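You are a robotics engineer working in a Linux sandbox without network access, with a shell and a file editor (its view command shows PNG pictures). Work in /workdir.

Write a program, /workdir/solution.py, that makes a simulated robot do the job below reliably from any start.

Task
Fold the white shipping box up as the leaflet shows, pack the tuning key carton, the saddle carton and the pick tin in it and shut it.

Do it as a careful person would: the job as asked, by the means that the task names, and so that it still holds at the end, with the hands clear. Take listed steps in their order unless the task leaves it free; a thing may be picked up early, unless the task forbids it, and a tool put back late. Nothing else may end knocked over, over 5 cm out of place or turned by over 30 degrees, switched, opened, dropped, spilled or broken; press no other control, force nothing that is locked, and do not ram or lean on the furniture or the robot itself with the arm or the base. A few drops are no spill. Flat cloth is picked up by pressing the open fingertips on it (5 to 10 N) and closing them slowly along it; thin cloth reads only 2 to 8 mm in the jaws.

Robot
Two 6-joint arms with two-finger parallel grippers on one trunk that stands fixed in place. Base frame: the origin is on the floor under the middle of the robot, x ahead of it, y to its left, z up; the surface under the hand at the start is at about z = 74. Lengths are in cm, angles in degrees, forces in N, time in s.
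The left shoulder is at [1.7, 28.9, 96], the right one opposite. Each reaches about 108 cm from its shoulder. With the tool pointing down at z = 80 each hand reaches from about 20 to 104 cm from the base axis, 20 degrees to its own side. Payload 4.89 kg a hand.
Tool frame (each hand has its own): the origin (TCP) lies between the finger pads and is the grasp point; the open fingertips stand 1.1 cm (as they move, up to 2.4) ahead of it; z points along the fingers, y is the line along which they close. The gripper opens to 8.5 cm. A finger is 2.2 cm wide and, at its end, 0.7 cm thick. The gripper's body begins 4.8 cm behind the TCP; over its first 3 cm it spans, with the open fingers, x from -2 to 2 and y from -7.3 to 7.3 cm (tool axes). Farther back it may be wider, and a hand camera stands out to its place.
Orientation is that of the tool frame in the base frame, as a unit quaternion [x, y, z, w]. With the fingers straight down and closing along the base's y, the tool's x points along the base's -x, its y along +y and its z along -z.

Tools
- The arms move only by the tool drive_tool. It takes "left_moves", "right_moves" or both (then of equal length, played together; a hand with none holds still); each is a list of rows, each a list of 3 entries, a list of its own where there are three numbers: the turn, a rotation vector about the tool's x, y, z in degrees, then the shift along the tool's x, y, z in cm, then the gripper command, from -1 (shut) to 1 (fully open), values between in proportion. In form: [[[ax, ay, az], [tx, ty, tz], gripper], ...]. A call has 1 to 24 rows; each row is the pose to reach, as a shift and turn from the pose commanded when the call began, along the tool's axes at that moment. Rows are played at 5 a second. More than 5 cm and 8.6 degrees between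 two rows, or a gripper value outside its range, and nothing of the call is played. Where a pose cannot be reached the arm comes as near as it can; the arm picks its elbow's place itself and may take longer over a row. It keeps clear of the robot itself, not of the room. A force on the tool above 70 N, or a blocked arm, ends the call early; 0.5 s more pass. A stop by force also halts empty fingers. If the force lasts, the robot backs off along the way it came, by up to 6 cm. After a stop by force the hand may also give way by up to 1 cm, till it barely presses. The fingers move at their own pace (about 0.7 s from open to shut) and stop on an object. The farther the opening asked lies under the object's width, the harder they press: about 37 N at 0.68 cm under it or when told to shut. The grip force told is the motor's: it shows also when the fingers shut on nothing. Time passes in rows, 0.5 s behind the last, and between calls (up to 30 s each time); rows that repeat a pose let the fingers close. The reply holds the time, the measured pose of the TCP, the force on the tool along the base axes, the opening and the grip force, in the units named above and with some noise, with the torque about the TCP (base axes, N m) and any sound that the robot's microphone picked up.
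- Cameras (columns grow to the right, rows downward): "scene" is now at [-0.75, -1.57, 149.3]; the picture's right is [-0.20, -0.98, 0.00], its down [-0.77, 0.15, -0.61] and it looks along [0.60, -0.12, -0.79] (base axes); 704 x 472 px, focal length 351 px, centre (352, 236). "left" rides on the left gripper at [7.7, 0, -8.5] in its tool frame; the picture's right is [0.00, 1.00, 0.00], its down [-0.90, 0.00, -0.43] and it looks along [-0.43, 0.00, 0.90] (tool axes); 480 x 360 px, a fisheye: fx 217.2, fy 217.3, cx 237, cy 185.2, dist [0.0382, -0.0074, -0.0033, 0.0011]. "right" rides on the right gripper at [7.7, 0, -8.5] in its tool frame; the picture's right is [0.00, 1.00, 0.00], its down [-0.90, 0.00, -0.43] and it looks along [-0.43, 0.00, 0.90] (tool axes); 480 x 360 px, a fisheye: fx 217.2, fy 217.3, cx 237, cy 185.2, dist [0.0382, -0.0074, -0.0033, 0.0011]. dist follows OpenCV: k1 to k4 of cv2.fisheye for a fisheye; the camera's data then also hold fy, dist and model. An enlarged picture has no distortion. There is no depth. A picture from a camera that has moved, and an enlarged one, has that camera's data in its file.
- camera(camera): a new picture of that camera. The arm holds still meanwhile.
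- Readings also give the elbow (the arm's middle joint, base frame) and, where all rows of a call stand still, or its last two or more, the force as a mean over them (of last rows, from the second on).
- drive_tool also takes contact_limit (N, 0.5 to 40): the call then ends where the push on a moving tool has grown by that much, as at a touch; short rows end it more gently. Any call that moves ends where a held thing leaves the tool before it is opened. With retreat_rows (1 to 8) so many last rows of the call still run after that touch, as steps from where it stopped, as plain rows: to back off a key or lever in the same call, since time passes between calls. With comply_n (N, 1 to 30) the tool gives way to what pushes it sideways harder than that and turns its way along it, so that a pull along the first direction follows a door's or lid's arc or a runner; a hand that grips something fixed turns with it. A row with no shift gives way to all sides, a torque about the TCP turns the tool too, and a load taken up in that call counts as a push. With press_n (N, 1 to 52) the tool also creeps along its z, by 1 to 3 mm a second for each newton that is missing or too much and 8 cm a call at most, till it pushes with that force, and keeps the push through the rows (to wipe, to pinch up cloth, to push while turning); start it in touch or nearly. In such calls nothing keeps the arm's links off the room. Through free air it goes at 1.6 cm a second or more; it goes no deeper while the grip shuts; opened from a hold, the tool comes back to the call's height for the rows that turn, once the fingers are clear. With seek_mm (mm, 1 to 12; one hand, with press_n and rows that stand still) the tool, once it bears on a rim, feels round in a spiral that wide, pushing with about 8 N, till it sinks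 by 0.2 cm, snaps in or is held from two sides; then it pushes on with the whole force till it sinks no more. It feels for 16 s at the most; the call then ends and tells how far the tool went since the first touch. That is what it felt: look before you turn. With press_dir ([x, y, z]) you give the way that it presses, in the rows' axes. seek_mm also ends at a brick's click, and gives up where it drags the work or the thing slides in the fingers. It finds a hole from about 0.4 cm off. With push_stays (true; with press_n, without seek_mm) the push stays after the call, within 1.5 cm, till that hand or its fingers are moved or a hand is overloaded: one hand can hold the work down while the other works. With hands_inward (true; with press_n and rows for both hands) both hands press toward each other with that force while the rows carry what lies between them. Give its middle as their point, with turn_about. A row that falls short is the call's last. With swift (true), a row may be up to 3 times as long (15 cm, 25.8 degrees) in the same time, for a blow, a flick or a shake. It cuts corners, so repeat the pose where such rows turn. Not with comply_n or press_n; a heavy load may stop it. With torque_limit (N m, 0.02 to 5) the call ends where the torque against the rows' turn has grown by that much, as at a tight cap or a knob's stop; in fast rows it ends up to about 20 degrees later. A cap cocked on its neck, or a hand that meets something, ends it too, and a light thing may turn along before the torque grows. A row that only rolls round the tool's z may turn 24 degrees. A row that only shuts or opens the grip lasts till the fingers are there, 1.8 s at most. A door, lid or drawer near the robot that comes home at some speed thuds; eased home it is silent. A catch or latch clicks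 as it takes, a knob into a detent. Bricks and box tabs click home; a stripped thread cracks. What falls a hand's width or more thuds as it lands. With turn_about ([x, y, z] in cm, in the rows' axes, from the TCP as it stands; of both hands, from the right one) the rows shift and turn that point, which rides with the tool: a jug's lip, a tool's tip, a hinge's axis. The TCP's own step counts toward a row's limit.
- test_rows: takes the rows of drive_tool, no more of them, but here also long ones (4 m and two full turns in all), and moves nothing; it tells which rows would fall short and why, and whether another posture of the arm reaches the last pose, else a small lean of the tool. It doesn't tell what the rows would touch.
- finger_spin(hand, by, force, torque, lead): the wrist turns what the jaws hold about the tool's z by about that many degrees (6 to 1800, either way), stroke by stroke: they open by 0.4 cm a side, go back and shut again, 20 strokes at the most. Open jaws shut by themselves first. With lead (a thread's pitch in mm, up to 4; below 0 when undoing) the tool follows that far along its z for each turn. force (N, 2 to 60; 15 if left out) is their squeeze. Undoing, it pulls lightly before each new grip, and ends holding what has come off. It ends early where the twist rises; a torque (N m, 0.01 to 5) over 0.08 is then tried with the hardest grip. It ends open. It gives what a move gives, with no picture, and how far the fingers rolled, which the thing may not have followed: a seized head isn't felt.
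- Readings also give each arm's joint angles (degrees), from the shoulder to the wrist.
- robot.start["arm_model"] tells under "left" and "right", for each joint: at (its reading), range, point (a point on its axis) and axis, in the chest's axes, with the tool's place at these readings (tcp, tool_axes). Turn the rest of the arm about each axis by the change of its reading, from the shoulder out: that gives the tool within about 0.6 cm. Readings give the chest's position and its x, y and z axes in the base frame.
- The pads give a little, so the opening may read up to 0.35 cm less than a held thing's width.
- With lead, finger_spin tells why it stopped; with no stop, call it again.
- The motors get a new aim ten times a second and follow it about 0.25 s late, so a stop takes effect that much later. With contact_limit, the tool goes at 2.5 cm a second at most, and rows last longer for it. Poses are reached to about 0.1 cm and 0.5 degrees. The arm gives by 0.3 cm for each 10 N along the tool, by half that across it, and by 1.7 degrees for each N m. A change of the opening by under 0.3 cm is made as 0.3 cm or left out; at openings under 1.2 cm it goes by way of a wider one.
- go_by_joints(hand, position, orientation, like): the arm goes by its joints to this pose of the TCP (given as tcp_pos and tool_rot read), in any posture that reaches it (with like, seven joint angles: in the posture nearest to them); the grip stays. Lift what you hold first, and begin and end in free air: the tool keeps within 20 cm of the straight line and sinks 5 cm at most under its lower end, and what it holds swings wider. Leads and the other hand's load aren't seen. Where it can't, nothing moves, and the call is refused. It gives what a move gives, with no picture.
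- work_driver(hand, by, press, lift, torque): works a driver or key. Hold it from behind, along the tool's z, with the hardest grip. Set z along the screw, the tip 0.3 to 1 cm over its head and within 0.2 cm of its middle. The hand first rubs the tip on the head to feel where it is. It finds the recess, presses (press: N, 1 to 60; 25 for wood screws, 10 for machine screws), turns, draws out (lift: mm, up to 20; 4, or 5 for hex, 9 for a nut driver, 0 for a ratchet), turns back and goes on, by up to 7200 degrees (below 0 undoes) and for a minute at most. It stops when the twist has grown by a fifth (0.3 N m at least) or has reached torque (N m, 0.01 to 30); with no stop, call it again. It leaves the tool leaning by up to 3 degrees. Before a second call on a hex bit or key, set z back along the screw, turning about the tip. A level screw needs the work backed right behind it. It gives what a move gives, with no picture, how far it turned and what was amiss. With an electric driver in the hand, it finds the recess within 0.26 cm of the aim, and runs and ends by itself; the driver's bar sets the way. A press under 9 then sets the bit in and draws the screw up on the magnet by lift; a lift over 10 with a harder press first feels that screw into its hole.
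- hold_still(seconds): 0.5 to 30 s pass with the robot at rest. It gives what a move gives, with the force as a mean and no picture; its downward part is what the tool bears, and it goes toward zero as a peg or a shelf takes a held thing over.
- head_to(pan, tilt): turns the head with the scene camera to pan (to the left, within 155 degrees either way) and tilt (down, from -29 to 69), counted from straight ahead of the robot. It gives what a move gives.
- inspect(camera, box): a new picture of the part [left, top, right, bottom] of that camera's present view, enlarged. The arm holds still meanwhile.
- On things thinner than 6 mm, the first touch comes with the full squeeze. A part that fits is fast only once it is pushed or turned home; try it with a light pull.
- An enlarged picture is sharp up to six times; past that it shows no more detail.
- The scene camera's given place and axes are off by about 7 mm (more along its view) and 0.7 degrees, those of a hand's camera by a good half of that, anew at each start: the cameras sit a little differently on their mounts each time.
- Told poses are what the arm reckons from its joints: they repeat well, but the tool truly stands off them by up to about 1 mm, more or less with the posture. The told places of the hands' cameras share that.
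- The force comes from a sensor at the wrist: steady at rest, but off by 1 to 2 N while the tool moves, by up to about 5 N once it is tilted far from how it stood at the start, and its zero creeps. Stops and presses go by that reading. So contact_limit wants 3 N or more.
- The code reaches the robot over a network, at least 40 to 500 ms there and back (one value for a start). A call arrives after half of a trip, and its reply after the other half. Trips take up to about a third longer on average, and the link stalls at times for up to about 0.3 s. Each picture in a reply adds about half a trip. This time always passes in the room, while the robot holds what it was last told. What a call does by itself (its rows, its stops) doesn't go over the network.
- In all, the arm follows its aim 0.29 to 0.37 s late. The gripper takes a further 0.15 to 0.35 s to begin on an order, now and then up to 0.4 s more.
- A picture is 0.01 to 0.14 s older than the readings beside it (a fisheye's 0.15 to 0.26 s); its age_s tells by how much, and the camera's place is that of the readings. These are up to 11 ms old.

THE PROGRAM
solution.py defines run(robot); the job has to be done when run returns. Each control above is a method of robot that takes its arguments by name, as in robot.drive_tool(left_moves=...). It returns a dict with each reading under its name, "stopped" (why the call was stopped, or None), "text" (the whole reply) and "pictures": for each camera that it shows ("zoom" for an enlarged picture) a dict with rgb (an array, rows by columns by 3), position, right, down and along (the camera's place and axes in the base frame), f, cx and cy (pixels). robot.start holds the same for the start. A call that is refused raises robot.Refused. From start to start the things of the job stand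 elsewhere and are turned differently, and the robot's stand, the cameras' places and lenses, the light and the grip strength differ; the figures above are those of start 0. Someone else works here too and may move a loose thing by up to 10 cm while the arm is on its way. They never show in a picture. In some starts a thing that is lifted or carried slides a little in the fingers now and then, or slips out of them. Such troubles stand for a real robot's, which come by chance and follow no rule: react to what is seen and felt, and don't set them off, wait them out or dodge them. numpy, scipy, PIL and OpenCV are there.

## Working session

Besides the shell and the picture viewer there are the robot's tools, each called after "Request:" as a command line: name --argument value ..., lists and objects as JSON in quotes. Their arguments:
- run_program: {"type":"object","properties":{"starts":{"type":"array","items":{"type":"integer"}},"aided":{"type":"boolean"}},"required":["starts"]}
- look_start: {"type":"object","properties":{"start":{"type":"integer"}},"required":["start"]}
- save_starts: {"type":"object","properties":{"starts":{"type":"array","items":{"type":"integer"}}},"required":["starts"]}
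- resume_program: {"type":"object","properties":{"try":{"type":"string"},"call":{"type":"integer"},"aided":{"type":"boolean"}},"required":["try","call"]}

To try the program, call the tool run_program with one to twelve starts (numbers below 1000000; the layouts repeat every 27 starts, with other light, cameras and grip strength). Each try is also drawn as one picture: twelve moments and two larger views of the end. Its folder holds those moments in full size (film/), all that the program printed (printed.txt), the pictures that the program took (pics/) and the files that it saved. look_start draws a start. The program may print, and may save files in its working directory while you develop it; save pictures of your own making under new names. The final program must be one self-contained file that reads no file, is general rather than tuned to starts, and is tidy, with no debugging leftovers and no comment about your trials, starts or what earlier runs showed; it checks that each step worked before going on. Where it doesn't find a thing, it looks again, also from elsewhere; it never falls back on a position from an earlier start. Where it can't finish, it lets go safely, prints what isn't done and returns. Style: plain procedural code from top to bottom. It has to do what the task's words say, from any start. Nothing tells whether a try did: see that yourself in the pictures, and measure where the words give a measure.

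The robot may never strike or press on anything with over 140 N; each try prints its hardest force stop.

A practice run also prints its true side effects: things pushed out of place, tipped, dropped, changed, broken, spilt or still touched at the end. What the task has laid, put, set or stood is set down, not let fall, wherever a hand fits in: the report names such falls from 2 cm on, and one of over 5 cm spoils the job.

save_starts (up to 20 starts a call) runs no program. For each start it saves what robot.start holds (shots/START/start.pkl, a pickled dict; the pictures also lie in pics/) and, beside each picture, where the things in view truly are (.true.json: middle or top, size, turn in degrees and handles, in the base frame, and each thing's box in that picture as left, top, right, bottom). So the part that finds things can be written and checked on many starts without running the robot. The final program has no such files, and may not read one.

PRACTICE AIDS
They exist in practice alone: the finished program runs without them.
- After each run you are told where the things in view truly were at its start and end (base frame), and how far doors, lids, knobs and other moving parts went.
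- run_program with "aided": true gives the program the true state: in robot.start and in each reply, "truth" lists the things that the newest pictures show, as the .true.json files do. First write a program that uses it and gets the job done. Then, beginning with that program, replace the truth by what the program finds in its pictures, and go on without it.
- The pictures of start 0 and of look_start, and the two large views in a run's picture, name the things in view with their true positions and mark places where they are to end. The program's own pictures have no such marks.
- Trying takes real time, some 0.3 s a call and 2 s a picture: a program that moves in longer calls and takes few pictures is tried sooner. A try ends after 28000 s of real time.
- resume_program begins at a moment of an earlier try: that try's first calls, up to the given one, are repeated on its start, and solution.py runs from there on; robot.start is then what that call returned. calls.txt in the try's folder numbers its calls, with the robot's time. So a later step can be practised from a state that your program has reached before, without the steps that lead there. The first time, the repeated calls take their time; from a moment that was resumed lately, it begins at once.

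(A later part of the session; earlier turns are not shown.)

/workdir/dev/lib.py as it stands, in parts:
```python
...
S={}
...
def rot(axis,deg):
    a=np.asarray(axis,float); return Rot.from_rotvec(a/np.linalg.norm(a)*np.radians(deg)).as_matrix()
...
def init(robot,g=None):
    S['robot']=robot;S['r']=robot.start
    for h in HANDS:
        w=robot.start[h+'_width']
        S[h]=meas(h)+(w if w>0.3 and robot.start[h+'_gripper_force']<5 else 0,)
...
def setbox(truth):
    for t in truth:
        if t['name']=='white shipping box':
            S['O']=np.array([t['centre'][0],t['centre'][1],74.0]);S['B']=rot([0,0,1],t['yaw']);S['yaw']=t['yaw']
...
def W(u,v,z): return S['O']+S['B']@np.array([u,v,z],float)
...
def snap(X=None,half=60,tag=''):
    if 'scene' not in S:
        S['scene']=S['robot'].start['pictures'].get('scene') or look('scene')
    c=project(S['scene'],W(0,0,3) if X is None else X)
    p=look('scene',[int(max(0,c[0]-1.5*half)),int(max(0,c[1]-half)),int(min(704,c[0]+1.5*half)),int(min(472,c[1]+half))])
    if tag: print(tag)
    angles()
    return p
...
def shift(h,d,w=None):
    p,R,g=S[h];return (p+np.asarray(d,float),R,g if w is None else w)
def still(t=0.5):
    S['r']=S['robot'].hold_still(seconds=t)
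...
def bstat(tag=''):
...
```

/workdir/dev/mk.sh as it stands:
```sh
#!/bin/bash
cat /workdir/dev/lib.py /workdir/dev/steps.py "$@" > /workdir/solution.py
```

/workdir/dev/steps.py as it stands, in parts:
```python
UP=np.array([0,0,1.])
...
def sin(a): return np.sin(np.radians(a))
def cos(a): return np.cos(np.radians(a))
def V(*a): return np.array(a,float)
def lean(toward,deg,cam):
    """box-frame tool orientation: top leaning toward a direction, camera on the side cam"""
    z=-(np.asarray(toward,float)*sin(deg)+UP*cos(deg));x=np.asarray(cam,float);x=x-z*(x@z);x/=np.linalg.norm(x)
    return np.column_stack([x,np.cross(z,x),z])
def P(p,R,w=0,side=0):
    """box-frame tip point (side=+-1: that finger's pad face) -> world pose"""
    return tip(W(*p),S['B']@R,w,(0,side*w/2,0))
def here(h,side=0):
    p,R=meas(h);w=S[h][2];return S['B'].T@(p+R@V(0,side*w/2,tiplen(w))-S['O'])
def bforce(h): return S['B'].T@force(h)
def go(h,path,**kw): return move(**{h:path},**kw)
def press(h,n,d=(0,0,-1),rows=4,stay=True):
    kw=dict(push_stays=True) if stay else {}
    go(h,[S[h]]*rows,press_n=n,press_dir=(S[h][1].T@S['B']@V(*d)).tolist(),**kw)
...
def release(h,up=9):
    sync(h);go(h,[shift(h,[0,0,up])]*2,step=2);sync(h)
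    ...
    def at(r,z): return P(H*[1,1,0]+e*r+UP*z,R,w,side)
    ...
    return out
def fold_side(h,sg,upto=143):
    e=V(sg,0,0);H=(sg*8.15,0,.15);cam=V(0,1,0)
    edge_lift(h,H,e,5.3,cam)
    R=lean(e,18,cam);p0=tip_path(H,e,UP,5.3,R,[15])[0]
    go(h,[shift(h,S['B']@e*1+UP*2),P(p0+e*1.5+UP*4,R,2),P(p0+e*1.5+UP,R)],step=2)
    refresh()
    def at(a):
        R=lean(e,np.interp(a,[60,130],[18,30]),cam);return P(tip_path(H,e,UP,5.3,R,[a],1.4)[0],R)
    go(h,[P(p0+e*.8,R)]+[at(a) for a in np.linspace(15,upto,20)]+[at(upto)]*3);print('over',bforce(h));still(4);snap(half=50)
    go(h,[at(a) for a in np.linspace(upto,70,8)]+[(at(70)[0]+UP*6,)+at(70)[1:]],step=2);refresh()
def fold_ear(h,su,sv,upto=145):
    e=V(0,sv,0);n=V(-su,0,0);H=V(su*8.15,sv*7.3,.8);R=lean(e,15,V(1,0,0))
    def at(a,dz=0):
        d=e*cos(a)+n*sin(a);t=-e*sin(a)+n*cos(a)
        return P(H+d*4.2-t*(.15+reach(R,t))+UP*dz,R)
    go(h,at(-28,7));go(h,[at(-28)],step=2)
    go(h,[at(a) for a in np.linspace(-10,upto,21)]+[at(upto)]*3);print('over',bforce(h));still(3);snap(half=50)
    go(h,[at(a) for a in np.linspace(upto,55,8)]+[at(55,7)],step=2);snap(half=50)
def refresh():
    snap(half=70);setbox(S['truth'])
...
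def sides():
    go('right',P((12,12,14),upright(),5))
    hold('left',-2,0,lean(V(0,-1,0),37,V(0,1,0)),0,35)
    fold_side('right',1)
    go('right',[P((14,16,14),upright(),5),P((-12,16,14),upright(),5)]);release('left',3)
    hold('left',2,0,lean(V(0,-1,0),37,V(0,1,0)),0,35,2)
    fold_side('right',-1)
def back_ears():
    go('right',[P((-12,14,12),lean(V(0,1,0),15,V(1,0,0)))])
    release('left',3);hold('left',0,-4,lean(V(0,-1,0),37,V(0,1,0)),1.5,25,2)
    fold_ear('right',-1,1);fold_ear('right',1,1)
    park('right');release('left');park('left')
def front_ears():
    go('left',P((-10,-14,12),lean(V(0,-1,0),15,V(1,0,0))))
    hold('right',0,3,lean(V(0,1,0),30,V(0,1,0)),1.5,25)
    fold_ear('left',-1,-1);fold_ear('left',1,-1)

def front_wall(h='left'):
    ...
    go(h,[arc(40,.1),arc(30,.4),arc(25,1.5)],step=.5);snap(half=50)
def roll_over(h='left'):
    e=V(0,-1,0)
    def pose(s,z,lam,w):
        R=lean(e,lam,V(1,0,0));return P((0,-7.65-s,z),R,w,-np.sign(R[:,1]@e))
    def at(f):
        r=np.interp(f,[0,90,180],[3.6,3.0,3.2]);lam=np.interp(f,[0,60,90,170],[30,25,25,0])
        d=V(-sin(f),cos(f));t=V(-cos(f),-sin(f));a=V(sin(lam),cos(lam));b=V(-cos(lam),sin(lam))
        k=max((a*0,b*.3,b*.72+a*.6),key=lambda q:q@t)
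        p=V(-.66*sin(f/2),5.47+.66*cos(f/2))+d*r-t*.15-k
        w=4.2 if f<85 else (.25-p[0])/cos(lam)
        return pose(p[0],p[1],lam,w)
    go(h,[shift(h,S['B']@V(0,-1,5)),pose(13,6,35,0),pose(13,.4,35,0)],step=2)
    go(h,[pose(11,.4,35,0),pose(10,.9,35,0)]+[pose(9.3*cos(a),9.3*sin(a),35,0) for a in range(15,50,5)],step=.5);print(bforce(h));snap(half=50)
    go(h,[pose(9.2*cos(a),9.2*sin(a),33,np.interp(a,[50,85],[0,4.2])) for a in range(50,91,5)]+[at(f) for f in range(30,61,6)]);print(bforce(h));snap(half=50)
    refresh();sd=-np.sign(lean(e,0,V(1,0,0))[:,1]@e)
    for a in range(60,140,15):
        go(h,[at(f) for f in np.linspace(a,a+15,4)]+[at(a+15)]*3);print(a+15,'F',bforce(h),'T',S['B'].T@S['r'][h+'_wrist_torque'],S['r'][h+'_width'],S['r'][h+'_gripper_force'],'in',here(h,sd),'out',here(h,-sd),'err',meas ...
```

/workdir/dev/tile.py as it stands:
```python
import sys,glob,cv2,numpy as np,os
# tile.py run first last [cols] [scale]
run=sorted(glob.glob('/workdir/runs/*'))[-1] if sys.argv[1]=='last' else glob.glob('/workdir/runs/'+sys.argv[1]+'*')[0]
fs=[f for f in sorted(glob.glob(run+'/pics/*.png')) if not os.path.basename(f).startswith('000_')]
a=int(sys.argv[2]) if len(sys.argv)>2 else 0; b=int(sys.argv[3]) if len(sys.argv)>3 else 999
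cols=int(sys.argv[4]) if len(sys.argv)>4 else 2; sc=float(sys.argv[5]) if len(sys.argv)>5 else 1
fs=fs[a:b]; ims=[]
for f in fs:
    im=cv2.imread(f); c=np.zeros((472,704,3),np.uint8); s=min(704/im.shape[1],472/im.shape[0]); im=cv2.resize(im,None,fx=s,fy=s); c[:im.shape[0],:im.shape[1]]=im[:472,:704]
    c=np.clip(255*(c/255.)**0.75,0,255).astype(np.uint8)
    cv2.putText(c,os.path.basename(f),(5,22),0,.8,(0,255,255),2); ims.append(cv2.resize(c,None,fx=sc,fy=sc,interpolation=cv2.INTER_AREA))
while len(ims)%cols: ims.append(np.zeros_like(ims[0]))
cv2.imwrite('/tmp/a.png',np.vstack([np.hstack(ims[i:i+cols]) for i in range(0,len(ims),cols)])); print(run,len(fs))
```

```bash
cd /workdir && python3 - <<'E'
s=open('dev/steps.py').read()
s=s.replace("def fold_side(h,sg,upto=143):","def fold_side(h,sg,upto=160):")
s=s.replace("np.linspace(15,upto,20)]+[at(upto)]*3);print('over',bforce(h));still(4);snap(half=50)","np.linspace(15,upto,20)]+[at(upto)]*3);print('over',bforce(h),here(h));still(8);snap(half=50)")
s=s.replace("go(h,at(-28,7));go(h,[at(-28)],step=2)","go(h,at(-50,7));go(h,[at(-50)],step=2)")
s=s.replace("[at(a) for a in np.linspace(-10,upto,21)]","[at(a) for a in np.linspace(-35,upto,21)]")
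s=s.replace("np.linspace(upto,55,8)]+[at(55,7)]","np.linspace(upto,40,8)]+[at(40,7)]")
a=s.index("    refresh();sd=");b=s.index("\n",s.index("go(h,[at(f) for f in np.linspace(a,a+15,4)]"))
s=s[:a]+"""    for a,b in((60,95),(95,130),(130,175)):
        go(h,[at(f) for f in np.linspace(a,b,10)]);print(b,bforce(h),S['r'][h+'_width'],S['r']['stopped']);snap(half=50)
    go(h,[pose(-.68,2.3,0,.7)]*4);bstat();snap(half=50)
    go(h,[pose(-1.6,2.3,0,2.6)]*3+[pose(-1.6,10,0,2.6)],step=2);bstat();snap(half=50)"""+s[b:]
s=s.replace("def roll_over(h='left'):\n","def roll_over(h='left'):\n    refresh()\n")
open('dev/steps.py','w').write(s)
E
cat > dev/e.py <<'E'
DRY=False
def run(robot):
    init(robot);setbox(robot.start['truth'])
    sides();back_ears();front_ears()
    front_wall();roll_over();bstat()
E
dev/mk.sh dev/e.py; python3 dev/dry.py 54 -26 172 60 -18 154
```

```text
(54.0, -26.0, 172.0) t=211 calls=72
(60.0, -18.0, 154.0) t=210 calls=72
```

Request:
run_program --starts '[11,18]' --aided true

```text
start 11: the program ran to its end; ended at 260 s after 102 calls; force stops 0; side effects: po box is still touched; picture: runs/022_start11/film.png
truly, at the start (base frame, cm): white shipping box middle [53.9, -26.1, 74.1], turned 172.0 degrees; tuning key carton middle [43.4, -5.8, 75.2], turned -64.0 degrees; white shipping box inside top [53.8, -26.2, 74.3], turned 172.0 degrees; saddle carton middle [78.2, -5.7, 75.0], turned -2.0 degrees; pick tin middle [68.8, 0.3, 74.9], turned 97.0 degrees; folded yellow t-shirt middle [55.2, 20.5, 77.1], turned -89.0 degrees; folded yellow t-shirt middle [55.5, 21.0, 75.0], turned -91.0 degrees; white shipping box left lid wing middle [60.8, -47.6, 74.1], turned to 0.0 degrees (shut 90.0, open 0.0); white shipping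 box lid middle [51.2, -46.0, 74.1], turned to 0.0 degrees (shut 90.0, open 0.0); white shipping box lid flap middle [50.0, -55.3, 74.1], turned to 0.0 degrees (shut 90.0, open 0.0); white shipping box back wall middle [52.5, -36.3, 74.1], turned to -0.0 degrees (shut 90.0, open 0.0); white shipping box left back ear middle [63.2, -37.6, 74.1], turned to 0.0 degrees (shut 90.0, open 0.0); black power plug middle [54.5, -60.8, 74.6], turned -90.0 degrees; white shipping box right lid wing middle [41.5, -45.1, 74.1], turned to 0.0 degrees (shut 90.0, open 0.0); white shipping box inner wall middle [56.0, -9.9, 74.1], turned to -0.0 degrees (shut 90.0, open 0.0); black power plug middle [54.5, -64.4, 74.6], turned -90.0 degrees
truly, at the end (base frame, cm): white shipping box middle [54.4, -26.5, 74.1], turned 173.0 degrees; tuning key carton middle [43.4, -5.8, 75.2], turned -64.0 degrees; white shipping box inside top [54.4, -26.7, 74.3], turned 173.0 degrees; saddle carton middle [78.2, -5.7, 75.0], turned -2.0 degrees; pick tin middle [68.8, 0.3, 74.9], turned 97.0 degrees; white shipping box right back ear middle [48.4, -33.3, 76.8], turned to 87.2 degrees (shut 90.0, open 0.0); white shipping box inner wall middle [55.4, -17.8, 80.5], turned to 37.0 degrees (shut 90.0, open 0.0); white shipping box left back ear middle [58.7, -34.7, 76.8], turned to 83.4 degrees (shut 90.0, open 0.0); white shipping box back wall middle [53.2, -36.7, 74.2], turned to 0.0 degrees (shut 90.0, open 0.0); white shipping box wall top middle [55.7, -15.6, 78.6], turned to 55.9 degrees (shut 90.0, open 0.0); white shipping box right side middle [46.3, -25.5, 76.8], turned to 90.2 degrees (shut 90.0, open 0.0); white shipping box left side middle [62.5, -27.4, 76.8], turned to 90.2 degrees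 (shut 90.0, open 0.0); white shipping box front wall middle [55.5, -17.2, 76.2], turned to 50.5 degrees (shut 90.0, open 0.0); white shipping box right front ear middle [50.1, -18.5, 76.8], turned to 87.4 degrees (shut 90.0, open 0.0); white shipping box left front ear middle [60.4, -19.7, 76.8], turned to 87.4 degrees (shut 90.0, open 0.0); white shipping box lid middle [52.1, -46.5, 74.2], turned to -0.0 degrees (shut 90.0, open 0.0)
truly, parts that move: white shipping box left lid wing turns from 90 (shut) to 0 (open) degrees: 0 at the start, 0 to 0 on the way, 0 at the end; white shipping box lid turns from 90 (shut) to 0 (open) degrees: 0 at the start, 0 to 0 on the way, -0 at the end; white shipping box lid flap turns from 90 (shut) to 0 (open) degrees: 0 at the start, 0 to 0 on the way, 0 at the end; white shipping box back wall turns from 90 (shut) to 0 (open) degrees: -0 at the start, -0 to -0 on the way, 0 at the end; white shipping box left back ear turns from 90 (shut) to 0 (open) degrees: 0 at the start, -58.9 to 143.4 on the way, 83.4 at the end; white shipping box right lid wing turns from 90 (shut) to 0 (open) degrees: 0 at the start, 0 to 0 on the way, 0 at the end; white shipping box inner wall turns from 90 (shut) to 0 (open) degrees: -0 at the start, -0 to 66.3 on the way, 37 at the end; white shipping box right back ear turns from 90 (shut) to 0 (open) degrees: 0 at the start, -52.2 to 149.5 on the way, 87.2 at the end
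85.7 
edge 0.03660545091475911 11.037881766868773 [-1.17 -5.28 -0.1 ]
[-1.94 -6.38  2.7 ]
    box [54.3, -26.3, 74.1] yaw 173.0 tilt 0 inner wall=15.0 right back ear=87.3 wall top=30.8 left back ear=83.5 front wall=2.0 right side=88.3 left side=88.4 left front ear=85.6 right front ear=86.7 
    box [54.3, -26.3, 74.1] yaw 173.0 tilt 0 right back ear=87.3 wall top=12.6 left back ear=83.5 right side=88.3 left side=88.4 left front ear=85.6 right front ear=86.7 
    box [54.3, -26.3, 74.1] yaw 174.0 tilt 0 right back ear=87.3 wall top=12.6 left back ear=83.5 right side=88.3 left side=88.4 left front ear=85.6 right front ear=86.7 
[-1.33 -2.65  0.3 ]
    box [54.4, -26.7, 74.1] yaw 173.0 tilt 0 inner wall=12.2 right back ear=87.2 left back ear=83.4 wall top=44.7 right side=88.3 left side=88.4 front wall=19.5 right front ear=86.7 left front ear=85.6 
[0.6  0.06 3.4 ]
    box [54.4, -26.7, 74.1] yaw 173.0 tilt 0 inner wall=9.1 wall top=42.6 right back ear=87.2 front wall=90.5 left back ear=83.4 right front ear=90.0 left front ear=90.0 right side=88.1 left side=87.9 
95 [-0.47  0.65  4.2 ] 4.03 None
    box [54.4, -26.6, 74.1] yaw 173.0 tilt 0 wall top=73.3 inner wall=12.1 front wall=89.3 right back ear=87.2 left back ear=83.4 right front ear=89.6 left front ear=89.6 right side=88.4 left side=88.4 
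130 [-0.84  1.32  5.9 ] 3.35 None
    box [54.4, -26.6, 74.1] yaw 173.0 tilt 0 wall top=97.7 inner wall=20.3 front wall=87.8 right back ear=87.2 right front ear=89.5 left front ear=89.5 left back ear=83.4 right side=90.2 left side=90.2 
175 [0.93 5.53 9.4 ] 1.83 None
    box [54.4, -26.6, 74.1] yaw 173.0 tilt 0 wall top=97.1 inner wall=62.7 front wall=88.9 right front ear=89.6 right back ear=87.2 left front ear=89.6 left back ear=83.4 right side=90.2 left side=90.2 
 | l tip[ 0.   -6.77  2.89] F[-1.2  7.1 11.1] w1.8 ERR 0.8 1d | r tip[0.16 3.22 0.76] F[ 0.8  4.6 25.2] w1.5  
    box [54.4, -26.5, 74.1] yaw 173.0 tilt 0 wall top=94.5 inner wall=66.3 front wall=88.9 right front ear=89.6 right back ear=87.2 left front ear=89.6 left back ear=83.4 right side=90.2 left side=90.2 
 | l tip[ 0.04 -7.27 10.07] F[ 0.  -0.1 -0.5] w2.6 | r tip[0.17 3.17 0.75] F[ 1.5  4.2 25.5] w1.5  
    box [54.4, -26.5, 74.1] yaw 173.0 tilt 0 right back ear=87.2 inner wall=37.0 left back ear=83.4 wall top=55.9 right side=90.2 left side=90.2 front wall=50.5 right front ear=87.4 left front ear=87.4 
 | l tip[ 0.04 -7.27 10.07] F[ 0.  -0.1 -0.5] w2.6 | r tip[0.17 3.17 0.75] F[ 1.5  4.2 25.5] w1.5

start 18: the program ran to its end; ended at 227 s after 102 calls; force stops 0; side effects: po box is still touched; picture: runs/022_start18/film.png
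truly, at the start (base frame, cm): white shipping box middle [59.6, -17.6, 74.1], turned 154.0 degrees; tuning key carton middle [45.7, 8.3, 75.2], turned -152.0 degrees; white shipping box inside top [59.5, -17.8, 74.3], turned 154.0 degrees; saddle carton middle [55.9, 7.7, 75.0], turned -47.0 degrees; pick tin middle [68.3, 5.4, 74.9], turned 166.0 degrees; folded yellow t-shirt middle [55.2, 30.5, 77.1], turned -89.0 degrees; folded yellow t-shirt middle [55.5, 31.0, 75.0], turned -91.0 degrees; white shipping box left back ear middle [64.8, -31.6, 74.1], turned to 0.0 degrees (shut 90.0, open 0.0); white shipping box left lid wing middle [59.3, -40.3, 74.1], turned to 0.0 degrees (shut 90.0, open 0.0); white shipping box left side middle [69.3, -22.4, 74.1], turned to -0.0 degrees (shut 90.0, open 0.0); white shipping box back wall middle [55.0, -26.9, 74.1], turned to -0.0 degrees (shut 90.0, open 0.0); black power lead middle [65.0, -52.6, 74.3]; white shipping box lid middle [50.7, -35.7, 74.1], turned to 0.0 degrees (shut 90.0, open 0.0); black power plug middle [54.4, -50.8, 74.6], turned -90.0 degrees; white shipping box inner wall middle [66.7, -3.0, 74.1], turned to -0.0 degrees (shut 90.0, open 0.0); white shipping box right front ear middle [54.4, -3.7, 74.1], turned to -0.0 degrees (shut 90.0, open 0.0)
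truly, at the end (base frame, cm): white shipping box middle [60.0, -17.9, 74.1], turned 155.0 degrees; tuning key carton middle [45.7, 8.3, 75.2], turned -152.0 degrees; white shipping box inside top [60.0, -18.0, 74.3], turned 155.0 degrees; saddle carton middle [55.9, 7.7, 75.0], turned -47.0 degrees; pick tin middle [68.2, 5.8, 75.0], turned 166.0 degrees; white shipping box inner wall middle [63.8, -9.9, 80.6], turned to 34.4 degrees (shut 90.0, open 0.0); white shipping box right back ear middle [52.1, -22.4, 76.8], turned to 87.3 degrees (shut 90.0, open 0.0); white shipping box left back ear middle [61.5, -27.0, 76.8], turned to 83.5 degrees (shut 90.0, open 0.0); white shipping box back wall middle [55.6, -27.2, 74.2], turned to 0.0 degrees (shut 90.0, open 0.0); white shipping box wall top middle [64.7, -8.0, 78.6], turned to 55.7 degrees (shut 90.0, open 0.0); white shipping box right side middle [52.7, -14.4, 76.8], turned to 90.0 degrees (shut 90.0, open 0.0); white shipping box left side middle [67.4, -21.4, 76.8], turned to 90.1 degrees (shut 90.0, open 0.0); white shipping box front wall middle [64.0, -9.4, 76.2], turned to 50.4 degrees (shut 90.0, open 0.0); white shipping box right front ear middle [58.5, -8.9, 76.8], turned to 87.2 degrees (shut 90.0, open 0.0); white shipping box left front ear middle [67.9, -13.4, 76.8], turned to 87.3 degrees (shut 90.0, open 0.0); white shipping box lid middle [51.5, -36.1, 74.2], turned to -0.0 degrees (shut 90.0, open 0.0)
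truly, parts that move: white shipping box left back ear turns from 90 (shut) to 0 (open) degrees: 0 at the start, -53.7 to 144.7 on the way, 83.5 at the end; white shipping box left lid wing turns from 90 (shut) to 0 (open) degrees: 0 at the start, 0 to 0 on the way, 0 at the end; white shipping box left side turns from 90 (shut) to 0 (open) degrees: -0 at the start, -0 to 153.3 on the way, 90.1 at the end; white shipping box back wall turns from 90 (shut) to 0 (open) degrees: -0 at the start, -0 to -0 on the way, 0 at the end; white shipping box lid turns from 90 (shut) to 0 (open) degrees: 0 at the start, 0 to 0 on the way, -0 at the end; white shipping box inner wall turns from 90 (shut) to 0 (open) degrees: -0 at the start, -0 to 63.8 on the way, 34.4 at the end; white shipping box right front ear turns from 90 (shut) to 0 (open) degrees: -0 at the start, -50.5 to 147.8 on the way, 87.2 at the end; white shipping box right back ear turns from 90 (shut) to 0 (open) degrees: 0 at the start, -50.4 to 150.8 on the way, 87.3 at the end
 11.06063617601371 [-2.02 -3.7   2.2 ]
[ 0.46 -7.84  2.9 ]
    box [60.0, -17.8, 74.1] yaw 155.0 tilt 0 inner wall=15.3 right back ear=87.4 wall top=29.1 left back ear=83.6 front wall=2.2 right side=87.8 left side=87.8 right front ear=85.6 left front ear=83.8 
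    box [60.0, -17.8, 74.1] yaw 155.0 tilt 0 inner wall=2.5 right back ear=87.4 wall top=11.1 left back ear=83.6 right side=87.8 left side=87.8 right front ear=85.6 left front ear=83.8 
    box [60.0, -17.8, 74.1] yaw 155.0 tilt 0 inner wall=2.5 right back ear=87.4 wall top=11.1 left back ear=83.6 right side=87.8 left side=87.8 right front ear=85.6 left front ear=83.8 
[-0.42 -4.06  0.  ]
    box [60.0, -18.0, 74.1] yaw 155.0 tilt 0 inner wall=24.1 right back ear=87.3 left back ear=83.5 wall top=36.6 right side=87.8 front wall=18.8 left side=87.8 right front ear=85.5 left front ear=83.8 
[ 0.12 -2.15  3.4 ]
    box [60.0, -18.0, 74.1] yaw 155.0 tilt 0 inner wall=20.5 wall top=35.4 front wall=89.9 right back ear=87.3 left back ear=83.5 right front ear=89.6 left front ear=90.1 right side=87.2 left side=86.4 
95 [-1.02 -1.14  3.9 ] 4.03 None
    box [60.0, -18.0, 74.1] yaw 155.0 tilt 0 wall top=64.2 inner wall=23.3 front wall=90.1 right back ear=87.3 left back ear=83.5 right front ear=89.7 left front ear=92.2 right side=88.1 left side=87.1 
130 [ 0.93 -0.34  3.8 ] 3.55 None
    box [60.0, -18.0, 74.1] yaw 155.0 tilt 0 wall top=96.3 inner wall=23.0 front wall=89.0 right back ear=87.3 right front ear=89.6 left front ear=90.7 left back ear=83.5 right side=89.9 left side=90.1 
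175 [2.45 6.33 9.9 ] 1.89 None
    box [60.0, -17.9, 74.1] yaw 155.0 tilt 0 wall top=97.1 inner wall=62.6 front wall=88.9 right front ear=89.6 left front ear=89.6 right back ear=87.3 left back ear=83.5 right side=90.0 left side=90.1 
 | l tip[-0.02 -6.77  2.73] F[1.5 7.7 9.1] w1.9 ERR 0.7 1d | r tip[0.22 3.08 0.71] F[ 0.8  5.2 23.8] w1.6  
    box [60.0, -17.9, 74.1] yaw 155.0 tilt 0 wall top=96.3 inner wall=63.8 front wall=88.9 right front ear=89.5 left front ear=89.6 right back ear=87.3 left back ear=83.5 right side=90.0 left side=90.1 
 | l tip[-0.02 -7.25  9.97] F[-0.1 -0.2 -0.1] w2.6 | r tip[0.24 3.05 0.69] F[ 1.2  4.7 24.8] w1.6  
    box [60.0, -17.9, 74.1] yaw 155.0 tilt 0 inner wall=34.4 right back ear=87.3 left back ear=83.5 wall top=55.7 right side=90.0 left side=90.1 front wall=50.4 right front ear=87.2 left front ear=87.3 
 | l tip[-0.02 -7.25  9.97] F[-0.1 -0.2 -0.1] w2.6 | r tip[0.24 3.05 0.69] F[ 1.2  4.7 24.8] w1.6
```

```bash
cd /workdir
head -22 runs/022_start11/printed.txt | cut -c1-200; sed -n 78,102p runs/022_start11/calls.txt | tr '\n' ';'; python3 - <<'E'
s=open('dev/steps.py').read()
s=s.replace("r=np.interp(f,[0,90,180],[3.6,3.0,3.2]);lam=np.interp(f,[0,60,90,170],[30,25,25,0])","r=np.interp(f,[0,90,150],[3.6,3.5,4.4]);lam=np.interp(f,[0,60,90,150],[30,25,22,0])")
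s=s.replace("w=4.2 if f<85 else","w=4.6 if f<85 else").replace("[50,85],[0,4.2]","[50,85],[0,4.6]")
a=s.index("    for a,b in((60,95),(95,130),(130,175)):")
s=s[:a]+"""    go(h,[at(f) for f in np.linspace(60,155,23)]);bstat('155');snap(half=50)
    go(h,[pose(.2-w,1.3,0,w) for w in(2.4,2,1.6,1.2,.8,.8,.8)]);bstat();snap(half=50)
    p=pose(-.33,1.3,0,0);go(h,[p]*4);bstat();snap(half=50)
    if S['r'][h+'_width']>1.2:
        go(h,[(p[0]+UP*z,)+p[1:] for z in(.2,.4,.6,.6,.3,0,0)]);bstat();snap(half=50)
    go(h,[pose(-1.6,1.5,0,2.6)]*3+[pose(-1.6,10,0,2.6)],step=2);bstat();snap(half=50)
"""
open('dev/steps.py','w').write(s)
E
cat > dev/e.py <<'E'
DRY=False
def run(robot):
    init(robot);setbox(robot.start['truth']);S['right']=S['right'][:2]+(1.5,)
    roll_over();bstat()
E
dev/mk.sh dev/e.py
```

```text
hold [-2.    0.04  0.92] [ 8.45 -3.36 34.3 ]
edge 0.038781126780147 5.195313497909579 [ 7.89 -1.52  0.5 ]
lifted [10.31  1.35  3.9 ]
    box [54.1, -26.1, 74.1] yaw 173.0 tilt 0 right side=16.0 
over [ 9.13  0.31 13.4 ] [ 4.46 -0.01  2.26]
    box [54.5, -26.2, 74.1] yaw 173.0 tilt 0 right side=152.9 right back ear=-52.2 right front ear=-52.2 
    box [54.5, -26.2, 74.1] yaw 173.0 tilt 0 right side=90.7 right front ear=-27.6 right back ear=-27.6 
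hold [2.01 0.05 0.91] [ 8.41 -4.51 34.  ]
edge -0.008138129139414897 4.878107348193641 [-9.9  -0.61 -0.7 ]
lifted [-10.6    0.21   3.3 ]
    box [54.2, -26.2, 74.1] yaw 173.0 tilt 0 left side=16.6 right side=90.7 right front ear=-27.6 right back ear=-27.6 
over [-8.26  1.61 14.4 ] [-4.78  0.    2.29]
    box [54.2, -26.2, 74.1] yaw 173.0 tilt 0 left side=154.9 right side=90.7 left back ear=-58.9 left front ear=-59.0 right front ear=-27.6 right back ear=-27.6 
    box [54.2, -26.2, 74.1] yaw 173.0 tilt 0 right side=90.7 left side=91.9 right front ear=-27.6 left back ear=-31.7 left front ear=-31.8 right back ear=-27.6 
hold [-0.   -3.97  0.91] [ 5.19 -2.08 25.3 ]
over [1.28 1.06 0.  ]
    box [54.3, -26.2, 74.1] yaw 173.0 tilt 0 left back ear=143.4 left side=90.4 right side=90.7 right front ear=-27.6 left front ear=-31.8 right back ear=-27.6 
    box [54.3, -26.2, 74.1] yaw 173.0 tilt 0 left back ear=83.5 right side=90.7 left side=88.2 right front ear=-27.6 left front ear=-31.8 
over [ 0.05  1.22 -0.3 ]
    box [54.3, -26.2, 74.1] yaw 173.0 tilt 0 right back ear=149.5 right side=87.8 left side=88.2 right front ear=-27.6 left back ear=83.5 left front ear=-31.8 
    box [54.3, -26.2, 74.1] yaw 173.0 tilt 0 right back ear=87.4 left side=88.2 right side=87.2 right front ear=-27.6 left front ear=-31.8 left back ear=83.5 
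hold [0.12 3.01 0.77] [ 4.96 -1.   23.8 ]
78 207.9 s drive_tool;79 210.0 s drive_tool;80 212.1 s drive_tool;81 213.5 s drive_tool;82 215.8 s drive_tool;83 221.5 s drive_tool;84 222.0 s inspect;85 224.9 s drive_tool;86 225.3 s inspect;87 226.0 s inspect;88 229.3 s drive_tool;89 235.0 s drive_tool;90 235.4 s inspect;91 239.7 s drive_tool;92 240.1 s inspect;93 244.4 s drive_tool;94 244.8 s inspect;95 248.1 s drive_tool;96 248.5 s inspect;97 251.8 s drive_tool;98 252.2 s inspect;99 254.7 s drive_tool;100 255.1 s inspect;101 259.0 s drive_tool;102 259.4 s inspect;
```

Request:
resume_program --try "022_start11" --call 86 --aided true

```text
start 11: the program ran to its end; ended at 257 s after 15 calls; force stops 0; side effects: po box is still touched; picture: runs/023_start11/film.png
truly, at the start (base frame, cm): white shipping box middle [53.9, -26.1, 74.1], turned 172.0 degrees; tuning key carton middle [43.4, -5.8, 75.2], turned -64.0 degrees; white shipping box inside top [53.8, -26.2, 74.3], turned 172.0 degrees; saddle carton middle [78.2, -5.7, 75.0], turned -2.0 degrees; pick tin middle [68.8, 0.3, 74.9], turned 97.0 degrees; folded yellow t-shirt middle [55.2, 20.5, 77.1], turned -89.0 degrees; folded yellow t-shirt middle [55.5, 21.0, 75.0], turned -91.0 degrees; white shipping box left lid wing middle [60.8, -47.6, 74.1], turned to 0.0 degrees (shut 90.0, open 0.0); white shipping box lid middle [51.2, -46.0, 74.1], turned to 0.0 degrees (shut 90.0, open 0.0); white shipping box lid flap middle [50.0, -55.3, 74.1], turned to 0.0 degrees (shut 90.0, open 0.0); white shipping box back wall middle [52.5, -36.3, 74.1], turned to -0.0 degrees (shut 90.0, open 0.0); white shipping box left back ear middle [63.2, -37.6, 74.1], turned to 0.0 degrees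 (shut 90.0, open 0.0); black power plug middle [54.5, -60.8, 74.6], turned -90.0 degrees; white shipping box right lid wing middle [41.5, -45.1, 74.1], turned to 0.0 degrees (shut 90.0, open 0.0); white shipping box inner wall middle [56.0, -9.9, 74.1], turned to -0.0 degrees (shut 90.0, open 0.0); black power plug middle [54.5, -64.4, 74.6], turned -90.0 degrees
truly, at the end (base frame, cm): white shipping box middle [54.4, -26.4, 74.1], turned 173.0 degrees; tuning key carton middle [43.4, -5.8, 75.2], turned -64.0 degrees; white shipping box inside top [54.4, -26.6, 74.3], turned 173.0 degrees; saddle carton middle [78.2, -5.7, 75.0], turned -2.0 degrees; pick tin middle [68.8, 0.3, 74.9], turned 97.0 degrees; white shipping box right back ear middle [48.4, -33.2, 76.8], turned to 87.2 degrees (shut 90.0, open 0.0); white shipping box left back ear middle [58.7, -34.6, 76.8], turned to 83.4 degrees (shut 90.0, open 0.0); white shipping box back wall middle [53.2, -36.6, 74.2], turned to 0.0 degrees (shut 90.0, open 0.0); white shipping box wall top middle [55.2, -19.1, 79.5], turned to 80.3 degrees (shut 90.0, open 0.0); white shipping box right side middle [46.3, -25.5, 76.8], turned to 90.0 degrees (shut 90.0, open 0.0); white shipping box inner wall middle [55.2, -19.5, 76.9], turned to 98.8 degrees (shut 90.0, open 0.0); white shipping box left side middle [62.5, -27.3, 76.8], turned to 90.0 degrees (shut 90.0, open 0.0); white shipping box front wall middle [55.3, -18.8, 76.8], turned to 89.6 degrees (shut 90.0, open 0.0); white shipping box right front ear middle [50.1, -18.5, 76.8], turned to 89.6 degrees (shut 90.0, open 0.0); white shipping box left front ear middle [60.4, -19.7, 76.8], turned to 89.6 degrees (shut 90.0, open 0.0); white shipping box lid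 middle [52.1, -46.4, 74.2], turned to -0.0 degrees (shut 90.0, open 0.0)
truly, parts that move: white shipping box left lid wing turns from 90 (shut) to 0 (open) degrees: 0 at the start, 0 to 0 on the way, 0 at the end; white shipping box lid turns from 90 (shut) to 0 (open) degrees: 0 at the start, 0 to 0 on the way, -0 at the end; white shipping box lid flap turns from 90 (shut) to 0 (open) degrees: 0 at the start, 0 to 0 on the way, 0 at the end; white shipping box back wall turns from 90 (shut) to 0 (open) degrees: -0 at the start, -0 to -0 on the way, 0 at the end; white shipping box left back ear turns from 90 (shut) to 0 (open) degrees: 0 at the start, -58.9 to 143.4 on the way, 83.4 at the end; white shipping box right lid wing turns from 90 (shut) to 0 (open) degrees: 0 at the start, 0 to 0 on the way, 0 at the end; white shipping box inner wall turns from 90 (shut) to 0 (open) degrees: -0 at the start, -0 to 101 on the way, 98.8 at the end; white shipping box right back ear turns from 90 (shut) to 0 (open) degrees: 0 at the start, -52.2 to 149.5 on the way, 87.2 at the end
    box [54.3, -26.3, 74.1] yaw 174.0 tilt 0 right back ear=87.3 wall top=12.6 left back ear=83.5 right side=88.3 left side=88.4 left front ear=85.6 right front ear=86.7 
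[-1.13 -2.63  0.4 ]
    box [54.4, -26.7, 74.1] yaw 173.0 tilt 0 inner wall=12.4 right back ear=87.2 left back ear=83.4 wall top=43.8 right side=88.3 left side=88.4 front wall=19.4 right front ear=86.7 left front ear=85.6 
[-0.68 -1.18  3.2 ]
    box [54.4, -26.6, 74.1] yaw 173.0 tilt 0 wall top=43.8 inner wall=8.8 right back ear=87.2 front wall=90.5 left back ear=83.4 right front ear=90.0 left front ear=90.0 right side=88.1 left side=87.9 
155 | l tip[-0.   -6.28  1.79] F[0.4 2.2 3.3] w2.9 | r tip[0.17 3.27 0.77] F[ 1.   6.3 25.8] w1.5  
    box [54.4, -26.6, 74.1] yaw 173.0 tilt 0 inner wall=55.4 wall top=98.0 front wall=90.4 right front ear=89.9 left front ear=89.9 right back ear=87.2 left back ear=83.4 right side=90.0 left side=90.0 
 | l tip[ 0.   -7.28  1.49] F[0.3 4.9 5.9] w1.0 | r tip[0.17 3.14 0.75] F[ 0.5  2.6 25.9] w1.5  
    box [54.4, -26.4, 74.1] yaw 173.0 tilt 0 inner wall=100.3 front wall=89.7 wall top=80.1 right front ear=89.6 left front ear=89.6 right back ear=87.2 left back ear=83.4 right side=90.0 left side=90.0 
 | l tip[-0.   -7.29  1.48] F[0.2 2.5 6. ] w1.0 | r tip[0.17 3.14 0.75] F[ 0.4  2.3 25.2] w1.5   heard: click, click
    box [54.4, -26.4, 74.1] yaw 173.0 tilt 0 inner wall=100.2 front wall=89.7 wall top=80.3 right front ear=89.6 left front ear=89.6 right back ear=87.2 left back ear=83.4 right side=90.0 left side=90.0 
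 | l tip[-0.02 -7.4   9.95] F[-0.   0.1 -0.2] w2.6 | r tip[0.17 3.13 0.75] F[ 0.6  2.2 25.7] w1.5  
    box [54.4, -26.4, 74.1] yaw 173.0 tilt 0 right back ear=87.2 left back ear=83.4 wall top=80.3 right side=90.0 inner wall=98.8 left side=90.0 front wall=89.6 right front ear=89.6 left front ear=89.6 
 | l tip[-0.02 -7.4   9.95] F[-0.   0.1 -0.2] w2.6 | r tip[0.17 3.13 0.75] F[ 0.6  2.2 25.7] w1.5
```

```bash
cd /workdir
tail -8 runs/023_start11/calls.txt | tr '\n' ';'; cat >> dev/steps.py <<'E'
def grab_front(h='left'):
    R=lean(V(0,-1,0),0,V(1,0,0))
    go(h,[P((0,-7.32,10),R,3),P((0,-7.32,2.5),R,3)],step=2);go(h,[P((0,-7.32,2.5),R,.6)]*4)
def carry(x,y,a,h='left'):
    p,R,w=S[h];B=rot(UP,a);O=V(x,y,74)
    go(h,(O+B@S['B'].T@(p-S['O']),B@S['B'].T@R,w),step=1,turn=3);S['O']=O;S['B']=B
def lid_up(h='right'):
    e=V(0,1,0);R=lean(e,5,V(1,0,0));w=5;side=np.sign(R[:,1]@e)
    def at(s,z): return P((0,7.65+s,z),R,w,side)
    go(h,at(24.8,9));go(h,at(24.8,.45),step=2)
    go(h,at(24.8,-.5),step=.12,contact_limit=3);z0=here(h,side)[2]-.02
    go(h,at(24.2,z0))
    press(h,7,-e,7,False);s0=here(h,side)[1]-7.65
    print('edge',z0,s0,bforce(h))
    def arc(a,dr=0): return at(s0-4.45+(4.35+dr)*cos(a),z0+(4.35+dr)*sin(a))
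    go(h,[arc(a) for a in np.linspace(0,48,18)]+[arc(48)]*5);print(bforce(h));snap(W(0,15,5))
    go(h,[arc(40,.1),arc(30,.4),arc(25,1.5)],step=.5);snap(W(0,15,5))
    def pose(s,z,lam=35):
        R=lean(e,lam,V(1,0,0));return P((0,7.65+s,z),R,0)
    go(h,[shift(h,S['B']@V(0,1,5)),pose(25.8,6),pose(25.8,.4)],step=2)
    def on(a):
        r=np.interp(a,[3,20,45,75,115],[22.7,21.3,19.5,17,16]);return pose(r*cos(a),r*sin(a))
    go(h,[pose(24,.4)]+[on(a) for a in range(3,30,3)],step=.7);print(bforce(h));snap(W(0,15,5))
    go(h,[on(a) for a in range(30,70,3)]);print(bforce(h));snap(W(0,15,5))
    go(h,[on(a) for a in range(70,110,3)]);print(bforce(h));still(4);snap(W(0,15,5))
    go(h,[on(a) for a in range(110,50,-5)]+[pose(24,18),pose(24,28)]);snap(W(0,15,5))
E
cat > dev/e.py <<'E'
DRY=False
def run(robot):
    init(robot);setbox(robot.start['truth']);S['right']=S['right'][:2]+(1.5,)
    release('right');go('right',P((0,20,12),lean(V(0,1,0),5,V(1,0,0)),5));grab_front();carry(55,-17,178);bstat();refresh()
    lid_up();bstat()
E
dev/mk.sh dev/e.py; python3 dev/dry.py 54 -26 172
```

```text
94 246.7 s drive_tool;95 247.1 s inspect;96 250.4 s drive_tool;97 251.0 s inspect;98 253.0 s drive_tool;99 253.5 s inspect;100 256.4 s drive_tool;101 257.0 s inspect;(54.0, -26.0, 172.0) t=53 calls=17
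```

Request:
resume_program --try "023_start11" --call 101 --aided true

```text
start 11: the program ran to its end; ended at 320 s after 26 calls; force stops 0; side effects: po box front is still touched; po box inner is still touched; picture: runs/024_start11/film.png
truly, at the start (base frame, cm): white shipping box middle [53.9, -26.1, 74.1], turned 172.0 degrees; tuning key carton middle [43.4, -5.8, 75.2], turned -64.0 degrees; white shipping box inside top [53.8, -26.2, 74.3], turned 172.0 degrees; saddle carton middle [78.2, -5.7, 75.0], turned -2.0 degrees; pick tin middle [68.8, 0.3, 74.9], turned 97.0 degrees; folded yellow t-shirt middle [55.2, 20.5, 77.1], turned -89.0 degrees; folded yellow t-shirt middle [55.5, 21.0, 75.0], turned -91.0 degrees; white shipping box left lid wing middle [60.8, -47.6, 74.1], turned to 0.0 degrees (shut 90.0, open 0.0); white shipping box lid middle [51.2, -46.0, 74.1], turned to 0.0 degrees (shut 90.0, open 0.0); white shipping box lid flap middle [50.0, -55.3, 74.1], turned to 0.0 degrees (shut 90.0, open 0.0); white shipping box back wall middle [52.5, -36.3, 74.1], turned to -0.0 degrees (shut 90.0, open 0.0); white shipping box left back ear middle [63.2, -37.6, 74.1], turned to 0.0 degrees (shut 90.0, open 0.0); black power plug middle [54.5, -60.8, 74.6], turned -90.0 degrees; white shipping box right lid wing middle [41.5, -45.1, 74.1], turned to 0.0 degrees (shut 90.0, open 0.0); white shipping box inner wall middle [56.0, -9.9, 74.1], turned to -0.0 degrees (shut 90.0, open 0.0); black power plug middle [54.5, -64.4, 74.6], turned -90.0 degrees
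truly, at the end (base frame, cm): white shipping box middle [54.8, -17.1, 74.2], turned 178.0 degrees; tuning key carton middle [43.4, -5.7, 75.2], turned -64.0 degrees; white shipping box inside top [54.8, -17.2, 74.3], turned 178.0 degrees; saddle carton middle [78.2, -5.7, 75.0], turned -2.0 degrees; pick tin middle [68.8, 0.3, 74.9], turned 97.0 degrees; white shipping box wall top middle [55.1, -9.7, 79.5], turned to 80.9 degrees (shut 90.0, open 0.0); white shipping box inner wall middle [55.1, -10.0, 76.9], turned to 99.6 degrees (shut 90.0, open 0.0); white shipping box front wall middle [55.1, -9.4, 76.8], turned to 89.6 degrees (shut 90.0, open 0.0); white shipping box left front ear middle [60.3, -9.9, 76.8], turned to 89.6 degrees (shut 90.0, open 0.0); white shipping box right front ear middle [49.9, -9.5, 76.8], turned to 89.6 degrees (shut 90.0, open 0.0); white shipping box left side middle [63.0, -17.4, 76.8], turned to 90.0 degrees (shut 90.0, open 0.0); white shipping box right side middle [46.7, -16.8, 76.8], turned to 90.0 degrees (shut 90.0, open 0.0); white shipping box right back ear middle [49.3, -24.3, 76.8], turned to 87.1 degrees (shut 90.0, open 0.0); white shipping box left back ear middle [59.8, -24.9, 76.8], turned to 83.3 degrees (shut 90.0, open 0.0); white shipping box back wall middle [54.4, -27.4, 74.2], turned to -0.0 degrees (shut 90.0, open 0.0); white shipping box lid flap middle [54.0, -39.0, 87.3], turned to 43.7 degrees (shut 90.0, open 0.0)
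truly, parts that move: white shipping box left lid wing turns from 90 (shut) to 0 (open) degrees: 0 at the start, 0 to 0 on the way, 0 at the end; white shipping box lid turns from 90 (shut) to 0 (open) degrees: 0 at the start, 0 to 105.7 on the way, 50.3 at the end; white shipping box lid flap turns from 90 (shut) to 0 (open) degrees: 0 at the start, 0 to 77.9 on the way, 43.7 at the end; white shipping box back wall turns from 90 (shut) to 0 (open) degrees: -0 at the start, -0.1 to -0 on the way, -0 at the end; white shipping box left back ear turns from 90 (shut) to 0 (open) degrees: 0 at the start, 0 to 83.5 on the way, 83.3 at the end; white shipping box right lid wing turns from 90 (shut) to 0 (open) degrees: 0 at the start, 0 to 0.1 on the way, 0.1 at the end; white shipping box inner wall turns from 90 (shut) to 0 (open) degrees: -0 at the start, -0 to 101 on the way, 99.6 at the end; white shipping box right back ear turns from 90 (shut) to 0 (open) degrees: 87.3 at the start, 87.1 to 87.3 on the way, 87.1 at the end
 | l tip[-0.02 -7.31  2.5 ] F[ 0.1  0.4 -0.2] w1.0 | r tip[ 2.05 29.23 12.02] F[-0.1  0.7 -0.2] w5.0  
    box [54.8, -17.1, 74.2] yaw 178.0 tilt 0 wall top=80.9 inner wall=99.5 front wall=89.7 left front ear=89.6 right front ear=89.6 left side=90.0 right side=90.0 right back ear=87.2 left back ear=83.4 
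edge 0.0020431021491549434 23.764389810050233 [ 0.31  5.51 -0.4 ]
[-0.12  0.6  -0.5 ]
    box [54.8, -17.1, 74.2] yaw 178.0 tilt 0 wall top=80.9 inner wall=99.5 front wall=89.7 lid flap=12.8 left front ear=89.6 right front ear=89.6 left side=90.0 right side=90.0 right back ear=87.2 
    box [54.8, -17.1, 74.2] yaw 178.0 tilt 0 wall top=80.9 inner wall=99.5 front wall=89.7 lid flap=12.8 left front ear=89.6 right front ear=89.6 left side=90.0 right side=90.0 
[0.79 3.23 0.4 ]
    box [54.8, -17.0, 74.2] yaw 178.0 tilt 0 wall top=80.9 inner wall=99.6 front wall=90.0 lid flap=77.9 left front ear=89.6 right front ear=89.6 left side=90.0 right side=90.0 lid=11.9 right back ear=87.1 
[-0.18  2.2   1.7 ]
    box [54.8, -17.0, 74.2] yaw 178.0 tilt 0 wall top=80.9 inner wall=99.6 front wall=89.8 lid flap=72.7 left front ear=89.6 right front ear=89.6 lid=69.1 left side=90.0 right side=90.0 right back ear=87.1 
[0.85 1.43 1.3 ]
    box [54.8, -17.1, 74.2] yaw 178.0 tilt 0 wall top=80.9 inner wall=99.6 front wall=89.7 lid flap=54.1 left front ear=89.6 right front ear=89.6 left side=90.0 right side=90.0 lid=105.7 right back ear=87.1 
    box [54.8, -17.1, 74.2] yaw 178.0 tilt 0 wall top=80.9 inner wall=99.6 front wall=89.7 left front ear=89.6 right front ear=89.6 left side=90.0 right side=90.0 right back ear=87.1 left back ear=83.3 lid flap=43.7 lid=50.3 
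 | l tip[-0.2  -7.41  2.5 ] F[-0.4 -0.2 -0.2] w1.0 | r tip[ 0.11 31.58 27.95] F[ 1.3  0.9 -0.6] w0.0
```

```bash
cd /workdir && python3 dev/tile.py last 1 10 3 0.7; sed -n 101,128p runs/024_start11/calls.txt | tr '\n' ';'
```

```text
/workdir/runs/024_start11 8
101 257.0 s inspect;102 259.4 s drive_tool;103 263.9 s drive_tool;104 266.0 s drive_tool;105 268.4 s drive_tool;106 271.5 s drive_tool;107 271.9 s camera;108 272.5 s inspect;109 274.0 s drive_tool;110 276.1 s drive_tool;111 278.1 s drive_tool;112 279.4 s drive_tool;113 281.9 s drive_tool;114 287.6 s drive_tool;115 288.1 s inspect;116 290.7 s drive_tool;117 291.1 s inspect;118 294.4 s drive_tool;119 299.8 s drive_tool;120 300.2 s inspect;121 304.3 s drive_tool;122 304.7 s inspect;123 308.8 s drive_tool;124 313.8 s hold_still;125 314.2 s inspect;126 319.3 s drive_tool;127 319.8 s inspect;
```

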